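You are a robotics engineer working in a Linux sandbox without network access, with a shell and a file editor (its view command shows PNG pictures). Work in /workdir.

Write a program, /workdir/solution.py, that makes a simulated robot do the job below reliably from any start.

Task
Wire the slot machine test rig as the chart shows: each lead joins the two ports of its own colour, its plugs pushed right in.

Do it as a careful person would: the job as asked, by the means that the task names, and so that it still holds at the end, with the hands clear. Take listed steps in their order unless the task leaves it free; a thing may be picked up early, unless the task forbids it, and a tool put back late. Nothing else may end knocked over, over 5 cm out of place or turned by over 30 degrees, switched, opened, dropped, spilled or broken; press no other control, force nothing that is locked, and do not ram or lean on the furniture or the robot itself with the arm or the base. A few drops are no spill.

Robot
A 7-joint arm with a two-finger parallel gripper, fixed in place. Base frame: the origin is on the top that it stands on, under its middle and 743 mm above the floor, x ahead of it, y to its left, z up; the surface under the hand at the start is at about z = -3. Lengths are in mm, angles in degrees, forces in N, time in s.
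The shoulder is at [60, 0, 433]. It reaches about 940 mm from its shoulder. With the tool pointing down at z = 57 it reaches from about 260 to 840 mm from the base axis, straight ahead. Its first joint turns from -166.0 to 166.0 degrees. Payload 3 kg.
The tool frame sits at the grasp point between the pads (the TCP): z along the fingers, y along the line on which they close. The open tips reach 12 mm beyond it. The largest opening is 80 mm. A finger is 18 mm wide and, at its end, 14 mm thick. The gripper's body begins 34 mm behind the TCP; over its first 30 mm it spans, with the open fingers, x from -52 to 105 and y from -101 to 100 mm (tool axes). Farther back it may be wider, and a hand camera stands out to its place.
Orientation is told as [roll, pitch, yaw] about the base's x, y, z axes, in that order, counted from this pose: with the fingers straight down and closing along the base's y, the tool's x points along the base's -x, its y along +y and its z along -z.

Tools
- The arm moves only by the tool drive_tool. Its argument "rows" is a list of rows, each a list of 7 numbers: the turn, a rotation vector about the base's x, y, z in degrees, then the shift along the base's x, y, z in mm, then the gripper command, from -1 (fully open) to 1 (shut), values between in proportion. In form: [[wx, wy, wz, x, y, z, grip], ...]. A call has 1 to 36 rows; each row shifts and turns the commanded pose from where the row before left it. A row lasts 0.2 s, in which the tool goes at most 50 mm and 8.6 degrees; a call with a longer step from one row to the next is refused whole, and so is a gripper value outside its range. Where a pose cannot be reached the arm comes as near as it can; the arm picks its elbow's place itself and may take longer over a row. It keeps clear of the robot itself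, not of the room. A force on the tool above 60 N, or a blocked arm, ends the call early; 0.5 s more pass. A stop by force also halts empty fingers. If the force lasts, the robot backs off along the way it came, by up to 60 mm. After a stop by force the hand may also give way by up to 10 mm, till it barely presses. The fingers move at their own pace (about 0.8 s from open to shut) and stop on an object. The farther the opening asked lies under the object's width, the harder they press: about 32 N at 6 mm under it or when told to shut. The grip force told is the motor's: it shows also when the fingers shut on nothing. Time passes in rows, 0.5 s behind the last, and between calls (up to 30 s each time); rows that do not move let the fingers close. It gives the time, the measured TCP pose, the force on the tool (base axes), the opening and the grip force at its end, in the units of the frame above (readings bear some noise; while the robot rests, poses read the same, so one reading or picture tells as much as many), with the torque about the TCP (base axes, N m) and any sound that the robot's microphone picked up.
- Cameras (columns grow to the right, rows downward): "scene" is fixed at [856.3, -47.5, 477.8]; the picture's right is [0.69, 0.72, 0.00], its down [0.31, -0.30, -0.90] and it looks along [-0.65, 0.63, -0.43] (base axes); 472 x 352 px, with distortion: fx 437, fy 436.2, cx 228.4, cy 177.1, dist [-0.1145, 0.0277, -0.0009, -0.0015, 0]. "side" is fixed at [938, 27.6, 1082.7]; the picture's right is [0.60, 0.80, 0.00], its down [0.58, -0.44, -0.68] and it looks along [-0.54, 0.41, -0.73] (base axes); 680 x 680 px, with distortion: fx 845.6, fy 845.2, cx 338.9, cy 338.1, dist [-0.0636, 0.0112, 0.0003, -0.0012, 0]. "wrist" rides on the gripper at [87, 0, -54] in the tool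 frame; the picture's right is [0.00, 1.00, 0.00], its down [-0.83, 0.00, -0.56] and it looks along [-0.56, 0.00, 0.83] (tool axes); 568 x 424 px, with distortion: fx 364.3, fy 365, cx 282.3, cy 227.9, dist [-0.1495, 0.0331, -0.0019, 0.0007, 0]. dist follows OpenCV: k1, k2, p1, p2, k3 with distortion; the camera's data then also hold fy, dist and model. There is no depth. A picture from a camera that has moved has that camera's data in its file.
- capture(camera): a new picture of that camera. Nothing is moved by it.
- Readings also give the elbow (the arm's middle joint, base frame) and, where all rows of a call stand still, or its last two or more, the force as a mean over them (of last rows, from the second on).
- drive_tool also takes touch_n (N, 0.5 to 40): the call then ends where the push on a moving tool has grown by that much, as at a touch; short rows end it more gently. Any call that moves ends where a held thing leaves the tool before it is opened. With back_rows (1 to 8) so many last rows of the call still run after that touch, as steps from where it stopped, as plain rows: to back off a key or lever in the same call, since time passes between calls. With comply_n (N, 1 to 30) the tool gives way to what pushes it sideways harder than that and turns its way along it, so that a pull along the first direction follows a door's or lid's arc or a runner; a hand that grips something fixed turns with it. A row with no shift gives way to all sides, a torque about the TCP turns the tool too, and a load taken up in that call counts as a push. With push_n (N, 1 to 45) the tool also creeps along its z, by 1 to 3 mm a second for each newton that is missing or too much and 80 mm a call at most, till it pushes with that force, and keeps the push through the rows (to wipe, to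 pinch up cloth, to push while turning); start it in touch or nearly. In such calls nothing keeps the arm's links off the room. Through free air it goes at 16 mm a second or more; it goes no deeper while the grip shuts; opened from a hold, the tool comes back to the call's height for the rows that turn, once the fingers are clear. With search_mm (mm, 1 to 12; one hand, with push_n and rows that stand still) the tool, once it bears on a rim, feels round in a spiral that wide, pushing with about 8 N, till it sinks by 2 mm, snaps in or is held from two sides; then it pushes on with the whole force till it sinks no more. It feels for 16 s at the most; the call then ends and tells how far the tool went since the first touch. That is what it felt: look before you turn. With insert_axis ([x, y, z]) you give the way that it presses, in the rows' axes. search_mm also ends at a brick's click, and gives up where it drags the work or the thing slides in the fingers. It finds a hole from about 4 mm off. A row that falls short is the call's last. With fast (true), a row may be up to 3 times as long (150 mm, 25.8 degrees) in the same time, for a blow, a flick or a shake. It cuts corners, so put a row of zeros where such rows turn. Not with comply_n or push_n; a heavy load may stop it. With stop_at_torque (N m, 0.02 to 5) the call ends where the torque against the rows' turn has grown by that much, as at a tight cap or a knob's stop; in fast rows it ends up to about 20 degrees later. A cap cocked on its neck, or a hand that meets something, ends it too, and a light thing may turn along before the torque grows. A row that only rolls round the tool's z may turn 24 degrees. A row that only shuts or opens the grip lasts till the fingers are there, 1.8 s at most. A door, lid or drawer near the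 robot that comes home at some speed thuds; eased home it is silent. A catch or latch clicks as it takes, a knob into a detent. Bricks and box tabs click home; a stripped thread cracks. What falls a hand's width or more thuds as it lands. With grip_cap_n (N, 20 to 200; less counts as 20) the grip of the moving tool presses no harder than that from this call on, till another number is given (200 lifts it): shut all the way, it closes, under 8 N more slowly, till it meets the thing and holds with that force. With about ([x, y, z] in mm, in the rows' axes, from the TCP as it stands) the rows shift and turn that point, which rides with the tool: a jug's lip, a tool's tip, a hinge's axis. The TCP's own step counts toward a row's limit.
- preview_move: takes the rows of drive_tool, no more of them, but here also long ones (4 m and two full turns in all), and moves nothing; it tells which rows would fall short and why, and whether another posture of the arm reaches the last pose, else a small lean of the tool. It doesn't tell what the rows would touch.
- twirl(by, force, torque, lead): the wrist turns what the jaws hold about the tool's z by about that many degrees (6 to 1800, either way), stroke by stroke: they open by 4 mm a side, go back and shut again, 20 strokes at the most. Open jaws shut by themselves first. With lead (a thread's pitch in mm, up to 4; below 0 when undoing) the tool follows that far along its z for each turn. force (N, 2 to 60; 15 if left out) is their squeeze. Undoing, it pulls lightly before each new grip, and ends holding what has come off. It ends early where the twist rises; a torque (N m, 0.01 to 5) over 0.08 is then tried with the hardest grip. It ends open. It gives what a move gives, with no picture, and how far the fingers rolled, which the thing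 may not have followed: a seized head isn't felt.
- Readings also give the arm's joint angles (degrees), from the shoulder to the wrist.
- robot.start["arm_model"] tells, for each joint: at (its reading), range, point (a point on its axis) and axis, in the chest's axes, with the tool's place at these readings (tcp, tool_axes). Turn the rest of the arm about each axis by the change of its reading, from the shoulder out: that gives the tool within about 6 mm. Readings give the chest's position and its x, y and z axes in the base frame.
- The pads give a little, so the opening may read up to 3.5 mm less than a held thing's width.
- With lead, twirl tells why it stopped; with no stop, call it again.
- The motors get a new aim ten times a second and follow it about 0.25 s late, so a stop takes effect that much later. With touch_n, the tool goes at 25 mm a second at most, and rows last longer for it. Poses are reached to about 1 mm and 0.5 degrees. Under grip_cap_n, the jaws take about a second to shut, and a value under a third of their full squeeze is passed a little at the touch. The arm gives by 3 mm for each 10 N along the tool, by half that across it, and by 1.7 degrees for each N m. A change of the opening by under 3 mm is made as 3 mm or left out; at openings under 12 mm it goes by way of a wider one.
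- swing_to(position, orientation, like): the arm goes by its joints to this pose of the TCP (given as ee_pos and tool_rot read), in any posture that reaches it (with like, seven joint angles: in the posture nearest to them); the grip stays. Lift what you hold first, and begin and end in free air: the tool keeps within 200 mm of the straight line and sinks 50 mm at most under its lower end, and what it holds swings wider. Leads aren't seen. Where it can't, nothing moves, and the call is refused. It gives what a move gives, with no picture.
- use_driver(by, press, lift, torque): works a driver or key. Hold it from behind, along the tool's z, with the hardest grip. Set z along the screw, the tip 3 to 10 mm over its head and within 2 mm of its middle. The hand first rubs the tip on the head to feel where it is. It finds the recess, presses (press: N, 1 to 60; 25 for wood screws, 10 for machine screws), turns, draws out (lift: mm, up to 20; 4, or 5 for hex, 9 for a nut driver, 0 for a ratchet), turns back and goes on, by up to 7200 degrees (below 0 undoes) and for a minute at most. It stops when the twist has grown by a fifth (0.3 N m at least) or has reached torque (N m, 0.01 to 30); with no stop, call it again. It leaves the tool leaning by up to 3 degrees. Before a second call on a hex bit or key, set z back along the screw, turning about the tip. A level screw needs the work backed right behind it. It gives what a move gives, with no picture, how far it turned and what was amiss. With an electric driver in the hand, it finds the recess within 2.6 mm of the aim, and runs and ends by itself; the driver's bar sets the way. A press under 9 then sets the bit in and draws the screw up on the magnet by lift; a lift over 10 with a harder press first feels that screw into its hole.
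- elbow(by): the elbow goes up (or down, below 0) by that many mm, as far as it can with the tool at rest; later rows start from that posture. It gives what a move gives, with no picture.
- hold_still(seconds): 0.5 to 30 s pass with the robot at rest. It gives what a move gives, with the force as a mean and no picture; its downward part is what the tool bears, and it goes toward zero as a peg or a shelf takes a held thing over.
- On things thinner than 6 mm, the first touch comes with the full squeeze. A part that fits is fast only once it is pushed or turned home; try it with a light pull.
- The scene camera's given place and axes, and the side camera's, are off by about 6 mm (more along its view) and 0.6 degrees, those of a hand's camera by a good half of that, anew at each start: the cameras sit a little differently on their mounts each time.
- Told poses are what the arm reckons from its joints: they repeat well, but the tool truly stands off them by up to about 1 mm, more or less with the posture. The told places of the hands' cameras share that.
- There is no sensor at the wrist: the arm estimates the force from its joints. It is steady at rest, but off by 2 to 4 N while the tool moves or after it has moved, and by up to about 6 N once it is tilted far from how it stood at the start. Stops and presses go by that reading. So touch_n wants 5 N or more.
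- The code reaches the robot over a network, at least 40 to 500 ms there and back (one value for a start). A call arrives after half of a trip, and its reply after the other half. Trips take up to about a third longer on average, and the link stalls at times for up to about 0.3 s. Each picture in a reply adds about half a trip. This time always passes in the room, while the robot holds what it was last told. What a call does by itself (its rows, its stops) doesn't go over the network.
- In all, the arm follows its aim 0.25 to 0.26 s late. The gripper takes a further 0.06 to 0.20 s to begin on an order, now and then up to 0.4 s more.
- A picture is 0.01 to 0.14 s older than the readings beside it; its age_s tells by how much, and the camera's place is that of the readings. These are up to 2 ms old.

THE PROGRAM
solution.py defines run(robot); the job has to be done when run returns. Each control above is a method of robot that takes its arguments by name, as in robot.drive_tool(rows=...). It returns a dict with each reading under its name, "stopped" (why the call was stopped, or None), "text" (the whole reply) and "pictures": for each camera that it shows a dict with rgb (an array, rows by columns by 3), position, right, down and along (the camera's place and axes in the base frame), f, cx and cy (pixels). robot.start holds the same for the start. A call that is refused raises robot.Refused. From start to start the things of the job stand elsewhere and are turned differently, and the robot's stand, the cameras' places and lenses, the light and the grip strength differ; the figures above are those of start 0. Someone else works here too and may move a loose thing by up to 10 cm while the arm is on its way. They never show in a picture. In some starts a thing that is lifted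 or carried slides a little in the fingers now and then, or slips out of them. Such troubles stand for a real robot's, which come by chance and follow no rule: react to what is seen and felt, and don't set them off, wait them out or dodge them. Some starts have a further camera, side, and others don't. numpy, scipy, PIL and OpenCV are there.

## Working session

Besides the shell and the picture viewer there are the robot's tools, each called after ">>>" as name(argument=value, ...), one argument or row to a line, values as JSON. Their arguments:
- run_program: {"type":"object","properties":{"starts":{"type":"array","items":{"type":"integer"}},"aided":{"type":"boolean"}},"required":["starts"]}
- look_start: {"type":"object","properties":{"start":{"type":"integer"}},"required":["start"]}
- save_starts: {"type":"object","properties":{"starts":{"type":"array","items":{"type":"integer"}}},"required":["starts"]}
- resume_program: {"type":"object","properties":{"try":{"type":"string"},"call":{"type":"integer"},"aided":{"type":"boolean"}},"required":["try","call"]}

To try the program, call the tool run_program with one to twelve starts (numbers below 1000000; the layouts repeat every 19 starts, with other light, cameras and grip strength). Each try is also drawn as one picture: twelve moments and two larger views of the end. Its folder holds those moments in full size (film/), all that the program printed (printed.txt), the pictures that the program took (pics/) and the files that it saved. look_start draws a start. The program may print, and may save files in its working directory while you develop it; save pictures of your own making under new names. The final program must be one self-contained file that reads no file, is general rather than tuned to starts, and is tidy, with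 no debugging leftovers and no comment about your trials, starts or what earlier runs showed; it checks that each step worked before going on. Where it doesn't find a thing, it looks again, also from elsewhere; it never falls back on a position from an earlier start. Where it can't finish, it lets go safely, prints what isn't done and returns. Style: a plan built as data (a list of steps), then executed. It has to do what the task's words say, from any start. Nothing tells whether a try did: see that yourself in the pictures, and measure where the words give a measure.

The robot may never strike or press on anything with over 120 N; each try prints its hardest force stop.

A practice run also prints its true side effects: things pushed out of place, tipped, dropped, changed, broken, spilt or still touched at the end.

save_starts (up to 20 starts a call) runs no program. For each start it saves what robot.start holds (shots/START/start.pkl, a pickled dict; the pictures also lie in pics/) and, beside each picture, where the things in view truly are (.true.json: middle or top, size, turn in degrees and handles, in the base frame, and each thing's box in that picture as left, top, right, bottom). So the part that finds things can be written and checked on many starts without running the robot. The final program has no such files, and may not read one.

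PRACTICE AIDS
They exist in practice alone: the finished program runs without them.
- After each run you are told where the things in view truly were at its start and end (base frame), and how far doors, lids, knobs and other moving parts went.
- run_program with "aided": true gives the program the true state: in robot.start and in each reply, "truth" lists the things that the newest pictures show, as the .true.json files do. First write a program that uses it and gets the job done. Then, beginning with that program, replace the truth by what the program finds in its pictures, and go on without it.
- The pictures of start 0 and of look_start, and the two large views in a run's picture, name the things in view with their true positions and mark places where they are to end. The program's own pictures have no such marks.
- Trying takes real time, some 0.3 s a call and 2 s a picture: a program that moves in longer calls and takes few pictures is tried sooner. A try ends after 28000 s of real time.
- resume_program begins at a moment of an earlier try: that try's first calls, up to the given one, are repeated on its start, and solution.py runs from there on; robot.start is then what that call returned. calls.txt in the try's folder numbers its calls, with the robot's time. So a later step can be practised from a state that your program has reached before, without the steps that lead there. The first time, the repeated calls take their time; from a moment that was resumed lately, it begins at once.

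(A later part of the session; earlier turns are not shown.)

```bash
cd /workdir && grep -v overlook runs/014*/say.txt | cut -c1-150 | head -190
```

```text
find_rig
= port_order [[yellow hub] [yellow unit] [green hub] [green unit] ..8]
connect [yellow hub]
  pick yellowP(-117.5 -126.1 7.2 h-12) G(22, 0, 0, -4, 0)
  = pick p(-4.0 0.0 8.5)
  insert [yellow hub] p(-4.0 0.0 8.5)
    hold #52 [-0.2  0.3 -0.9] [-0.2 -1.2  0.4]
    #55 t76 [-71.7 -31.6  39.4] F [-1. -3. -3.] w 17.9 {'touch_n': 12} TOUCH 
    #57 t85 [-72.8 -26.9  38.9] F [-2.  0.  2.] w 17.9 {'push_n': 20, 'search_mm': 3} in row 2: it sank and bears again, or is held from two sides; th
    push [yellow hub] p(-3.5 -0.3 9.4)
      #58 t86 [-73.  -26.9  39.3] F [-0. -9. -2.] w 17.9 {}  
      #59 t87 [-72.8 -26.7  39.7] F [ -2. -19.  -5.] w 17.9 {}  
      #60 t88 [-72.9 -26.5  39.9] F [ -1. -30.  -7.] w 17.9 {}  
      #61 t89 [-73.  -25.9  39.9] F [ -2. -36.  -6.] w 17.9 {}  
      #62 t90 [-73.1 -25.7  40. ] F [ -2. -41.  -5.] w 17.9 {}  
      #63 t91 [-73.2 -25.3  39.9] F [ -2. -45.  -3.] w 17.9 {}  
      #64 t92 [-73.3 -25.2  39.9] F [ -2. -47.  -0.] w 17.9 {}  
      #65 t93 [-73.1 -25.   39.9] F [ -2. -48.  -0.] w 17.9 {}  
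      #66 t94 [-73.  -24.3  39.9] F [ -0. -50.  -4.] w 17.9 {}  
      #67 t95 [-72.9 -23.9  39.7] F [ -1. -53.  -4.] w 17.9 {}  
      #68 t97 [-72.4 -21.8  38.9] F [ 1. -2. -0.] w 17.9 {}  {'heard': 'snap'}
    = push False
    #69 t99 [-72.7 -50.5  38.9] F [-0.  1.  1.] w 17.9 {}  {'heard': 'pop'}
    hold #70 [-0.2  0.4 -0. ] [ 0.6  0.7 -0.1]
    #73 t104 [-72.1 -32.   39. ] F [-3. -5. -4.] w 17.9 {'touch_n': 12} TOUCH 
    #75 t111 [-71.2 -28.8  38.5] F [-1.  4.  1.] w 17.9 {'push_n': 20, 'search_mm': 4} in row 2: it sank and bears again, or is held from two sides; t
    push [yellow hub] p(-3.5 -0.6 9.4)
      #76 t112 [-71.2 -28.2  38.9] F [-1. -7. -1.] w 17.9 {}  
      #77 t113 [-71.3 -27.2  39.2] F [ -1. -16.  -5.] w 17.9 {}  
      #78 t114 [-71.2 -26.2  39.3] F [ -2. -23.  -4.] w 17.9 {}  
      #79 t116 [-71.6 -25.5  39.3] F [ -2. -33.  -5.] w 17.9 {}  
      #80 t117 [-71.7 -25.4  39.4] F [ -1. -40.  -5.] w 17.9 {}  
      #81 t118 [-71.8 -25.3  39.5] F [ -1. -44.  -4.] w 17.9 {}  
      #82 t119 [-71.8 -25.2  39.5] F [ -3. -47.  -5.] w 17.9 {}  
      #83 t120 [-71.9 -25.1  39.6] F [ -0. -50.  -4.] w 17.9 {}  
      #84 t121 [-71.4 -21.3  39.2] F [ -1. -42.  -1.] w 18.1 {}  {'heard': 'snap'}
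      #85 t122 [-71.3 -21.3  38.5] F [ 1. -3. -2.] w 17.9 {}  
    = push True
  inspect #90 0.09
connect [yellow unit]
  pick yellowP(-186.6 -57.1 7.2 h10) G(22, 0, 0, -4, 0)
  = pick p(-3.9 0.0 9.1)
  insert [yellow unit] p(-3.9 0.0 9.1)
    hold #101 [-0.1  0.5 -0.2] [-0.7 -1.7 -0.1]
    #104 t151 [-204.5  -28.4   39.8] F [ 1. -3. -0.] w 17.9 {'touch_n': 12} TOUCH 
    push [yellow unit] p(-3.5 -0.6 9.4)
      #105 t152 [-204.5  -28.2   40.1] F [ -2. -13.  -3.] w 17.9 {}  
      #106 t154 [-204.5  -27.9   40.2] F [ -4. -22.  -3.] w 17.9 {}  
      #107 t155 [-204.6  -26.6   40.5] F [ -3. -30.  -4.] w 17.9 {}  
      #108 t156 [-204.6  -26.3   40.7] F [ -4. -40.  -6.] w 17.9 {}  
      #109 t157 [-204.7  -26.    40.6] F [ -5. -44.  -1.] w 17.9 {}  
      #110 t158 [-204.6  -25.8   40.6] F [ -3. -49. -11.] w 17.9 {}  
      #111 t159 [-204.8  -25.6   40.5] F [ -4. -47.   4.] w 18.1 {}  
      #112 t160 [-204.7  -25.5   40.7] F [  0. -50.  -3.] w 17.9 {}  
      #113 t161 [-204.8  -25.3   40.6] F [  3. -53. -11.] w 17.9 {}  
      #114 t162 [-204.6  -24.1   39.5] F [-2. -5. -4.] w 17.9 {}  
    = push False
    hold #116 [-0.4  0.2 -0.5] [ 0.  -0.7  0.6]
    #119 t170 [-204.8  -28.6   39.7] F [0. 2. 2.] w 17.9 {'touch_n': 12} TOUCH 
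    #121 t176 [-204.6  -27.4   39.7] F [ 1. -2.  0.] w 17.9 {'push_n': 20, 'search_mm': 4} in row 2: it sank and bears again, or is held from two side
    push [yellow unit] p(-3.0 -0.8 9.9)
      #122 t177 [-204.7  -27.3   40. ] F [  1. -11.  -3.] w 17.9 {}  
      #123 t178 [-204.7  -27.1   40.2] F [ -3. -21.  -3.] w 17.9 {}  
      #124 t180 [-204.9  -26.9   40.6] F [ -2. -32.  -7.] w 17.9 {}  
      #125 t181 [-204.8  -26.2   40.5] F [ -2. -38.  -4.] w 17.9 {}  
      #126 t182 [-204.7  -25.7   40.5] F [ -0. -44.  -6.] w 17.9 {}  
      #127 t183 [-204.8  -25.4   40.3] F [ -1. -47.  -5.] w 17.9 {}  
      #128 t184 [-204.8  -25.3   40.3] F [ -1. -46.   4.] w 18.1 {}  
      #129 t185 [-204.8  -25.    40.2] F [ -4. -51.   1.] w 18.1 {}  
      #130 t186 [-204.5  -23.2   39.2] F [ 2. -3. -1.] w 18.1 {}  
    = push False
    hold #132 [ 0.2 -0.   0.4] [ 0.5 -0.7  0.2]
    #135 t193 [-204.8  -30.3   40. ] F [-1.  0. -0.] w 18.1 {'touch_n': 12} TOUCH 
    #137 t202 [-205.5  -27.1   41.3] F [-0. -1.  4.] w 18.1 {'push_n': 20, 'search_mm': 5} in row 2: it sank and bears again, or is held from two side
    push [yellow unit] p(-3.1 -0.7 9.5)
      #138 t204 [-205.5  -27.    41.4] F [ -2. -13.  -4.] w 18.1 {}  
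      #139 t205 [-205.5  -27.    41.5] F [ -3. -26.  -6.] w 18.1 {}  
      #140 t206 [-205.5  -26.9   41.5] F [ -4. -36.  -9.] w 18.1 {}  
      #141 t207 [-205.5  -26.8   41.6] F [ -2. -43. -12.] w 18.1 {}  
      #142 t208 [-205.6  -26.8   41.5] F [ -4. -44.   0.] w 18.1 {}  
      #143 t209 [-205.7  -26.7   41.5] F [ -1. -47.  -2.] w 18.1 {}  
      #144 t210 [-205.7  -26.6   41.5] F [ -0. -49.  -3.] w 18.1 {}  
      #145 t211 [-205.6  -26.3   41.6] F [ -1. -51.   3.] w 18.1 {}  
      #146 t212 [-205.5  -26.6   41. ] F [-1. -8. -2.] w 18.1 {}  
    = push False
    !! insert Setback('the plug did not go in')
  !! connect Setback('the plug did not go in')
recover
connect [yellow unit]
  pick yellowP(-206.4 -94.9 7.2 h22) G(22, 0, 0, -4, 0)
  = pick p(-4.8 0.0 9.5)
  insert [yellow unit] p(-4.8 0.0 9.5)
    hold #162 [-0.8  0.9 -0.1] [-0.1 -1.3  0.3]
    #165 t248 [-204.6  -29.    39.7] F [-2.  3.  3.] w 17.9 {'touch_n': 12} TOUCH 
    push [yellow unit] p(-3.8 -0.9 9.6)
      #166 t249 [-204.6  -28.9   40.1] F [ -3. -10.  -2.] w 17.9 {}  
      #167 t250 [-204.5  -27.8   40.4] F [ -2. -19.  -5.] w 17.9 {}  
      #168 t252 [-204.5  -27.    40.3] F [ -3. -27.  -4.] w 17.9 {}  
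      #169 t252 [-204.7  -26.1   40.4] F [ -2. -35.  -3.] w 17.9 {}  
      #170 t254 [-204.7  -25.8   40.5] F [ -2. -40.  -5.] w 17.9 {}  
      #171 t254 [-204.8  -23.8   40.2] F [ -3. -44. -12.] w 18.1 {}  
      #172 t256 [-204.7  -22.4   39.9] F [ -2. -42.   2.] w 17.9 {}  {'heard': 'snap'}
      #173 t257 [-204.5  -22.6   39.6] F [-1. -3.  2.] w 17.9 {}  
    = push True
  inspect #178 -0.54
connect [green hub]
  pick greenP(114.2 -102.2 7.0 h9) G(22, 0, 0, -4, 0)
  = pick p(-5.0 0.0 10.3)
  insert [green hub] p(-5.0 0.0 10.3)
    hold #189 [-2.2  0.6 -0.9] [ 0.2  0.1 -0.2]
    #192 t292 [ 72.1 -25.9  40.5] F [-1. -2. -1.] w 17.9 {'touch_n': 12} TOUCH 
    push [green hub] p(-2.8 -0.5 11.1)
      #193 t293 [ 72.3 -26.   40.3] F [ -1. -10.  -3.] w 17.9 {}  
      #194 t294 [ 71.9 -25.5  40.6] F [  2. -19.  -6.] w 17.9 {}  
      #195 t295 [ 72.  -24.8  40.5] F [  2. -27.  -6.] w 17.9 {}  
      #196 t296 [ 72.  -20.5  40.3] F [  0. -28.  -4.] w 17.9 {}  {'heard': 'snap'}
      #197 t297 [ 72.3 -20.5  39.9] F [-2. -5. -1.] w 17.9 {}  
    = push True
  inspect #202 -0.81
connect [green unit]
  = plan_shift [G(0, 12, 1, -4, 0) P(209.2 -90.0 7.0 h0)]
  pick greenP(209.2 -82.7 7.0 h-94) G(0, 12, 1, -4, 0)
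  = pick p(-3.9 -2.4 10.7)
  lay p(-3.9 -2.4 10.7) P(209.2 -90.0 7.0 h0)
  pick greenP(191.5 -76.5 7.0 h-20) G(22, 0, 0, -4, 0)
  = pick p(-4.1 0.0 8.7)
  insert [green unit] p(-4.1 0.0 8.7)
    hold #229 [-0.1  0.5  0.5] [-0.4  4.7  0.1]
    #232 t368 [205.6 -30.7  37.2] F [-3. -2. -1.] w 18.3 {'touch_n': 12} TOUCH 
    #234 t373 [204.9 -25.8  37.5] F [-2. -2. -0.] w 18.3 {'push_n': 20, 'search_mm': 3} in row 2: it sank and bears again, or is held from two sides; 
    push [green unit] p(-4.7 -0.6 7.8)
      #235 t374 [204.7 -25.8  37.7] F [  1. -10.  -2.] w 18.3 {}  
      #236 t375 [204.6 -25.7  37.8] F [  1. -17.  -3.] w 18.3 {}  
      #237 t376 [204.4 -25.5  38. ] F [  2. -26.  -5.] w 18.3 {}  
      #238 t377 [204.3 -25.4  38.1] F [  1. -34.  -5.] w 18.3 {}  
      #239 t378 [204.2 -25.   38.1] F [  3. -39.  -4.] w 18.3 {}  
      #240 t379 [204.1 -24.7  38.1] F [  1. -38.  -5.] w 18.3 {}  
      #241 t380 [204.5 -21.5  37.8] F [  3. -42.  -4.] w 18.3 {}  {'heard': 'snap'}
      #242 t382 [204.8 -21.4  37.5] F [ 1. -8. -3.] w 18.3 {}  
    = push True
  inspect #250 -0.22
connect [blue unit]
  = plan_shift [G(6, -21, 0, -4, 0) P(333.5 -105.0 7.0 h0)]
  pick blueP(333.5 -116.8 7.1 h-16) G(6, -21, 0, -4, 0)
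  = pick p(-4.4 4.7 14.9)
  lay p(-4.4 4.7 14.9) P(333.5 -105.0 7.0 h0)
  pick blueP(333.8 -104.1 7.1 h-2) G(0, -18, 0, -9, 0)
  = pick p(-9.0 3.7 12.9)
  insert [blue unit] p(-9.0 3.7 12.9)
      !! check_hold Setback('the plug sits badly in the fingers')
    !! insert Setback('the plug sits badly in the fingers')
  !! connect Setback('the plug sits badly in the fingers')
recover
connect [blue unit]
  = plan_shift [G(6, -21, 0, -4, 0) P(342.8 -90.0 7.0 h0)]
  pick blueP(342.8 -91.1 7.1 h-1) G(6, -21, 0, -4, 0)
    #289 t458 [337.4 -93.2  23. ] F [-2. -1.  1.] w 29.2 {'touch_n': 10} TOUCH 
    #290 t459 [338.9 -95.4  23. ] F [-2. -1.  1.] w 29.2 {'touch_n': 10} TOUCH 
  = pick p(-4.3 4.7 14.7)
  lay p(-4.3 4.7 14.7) P(342.8 -90.0 7.0 h0)
  pick blueP(342.6 -89.5 7.1 h-1) G(0, -18, 0, -9, 0)
  = pick p(-9.5 3.7 12.8)
  insert [blue unit] p(-9.5 3.7 12.8)
    hold #310 [-3.8 -0.3 -2.1] [-3.2  1.6 -0.2]
    #313 t499 [341.6 -34.3  45.8] F [-2. -2.  0.] w 19.0 {'touch_n': 12} TOUCH 
    #315 t507 [338.9 -28.9  50.1] F [-1. -4. -1.] w 17.6 {'push_n': 20, 'search_mm': 3} in row 2: it sank and bears again, or is held from two sides; 
    push [blue unit] p(-6.2 3.2 14.9)
      #316 t508 [338.6 -28.5  50.4] F [ -1. -11.  -2.] w 17.6 {}  
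      #317 t509 [338.1 -28.   51.1] F [  4. -21.  -3.] w 17.6 {}  
      #318 t510 [338.  -27.7  51.6] F [  2. -28.  -2.] w 17.6 {}  
      #319 t511 [337.9 -27.4  52.2] F [  0. -33.  -1.] w 17.6 {}  
      #320 t512 [337.8 -26.6  52.9] F [  1. -39.  -0.] w 17.6 {}  
      #321 t513 [337.  -25.   55.7] F [ -4. -38.   5.] w 17.6 {}  
      #322 t514 [336.7 -23.   58.8] F [ -6. -37.  10.] w 17.4 {}  
      #323 t515 [337.2 -16.9  65.8] F [-10. -30.  18.] w 17.6 {}  
      #324 t516 [336.7 -11.1  70.2] F [-12. -29.  21.] w 16.8 {}  
      #325 t518 [337.2 -11.2  71.7] F [-3. -6.  3.] w 16.6 {}  
    = push True
  inspect #333 None
  !! connect Setback('the plug is not right in')
recover
connect [blue unit]
  pick blueP(354.1 -35.2 7.1 h-6) G(0, -12, 0, -9, 0)
    #344 t542 [349.5 -42.9  18.3] F [-1. -1.  1.] w 28.7 {'touch_n': 10} TOUCH 
  = pick p(-8.7 2.4 10.5)
  insert [blue unit] p(-8.7 2.4 10.5)
    hold #350 [-1.5  0.9 -0.7] [-1.3  0.4  0.4]
    #353 t557 [343.6 -33.4  41.9] F [ 0. -3.  0.] w 17.9 {'touch_n': 12} TOUCH 
    #355 t572 [341.  -31.4  44.9] F [-0. -3.  0.] w 17.8 {'push_n': 20, 'search_mm': 3} in row 2: it sank and bears again, or is held from two sides; 
    push [blue unit] p(-7.3 1.3 11.1)
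```

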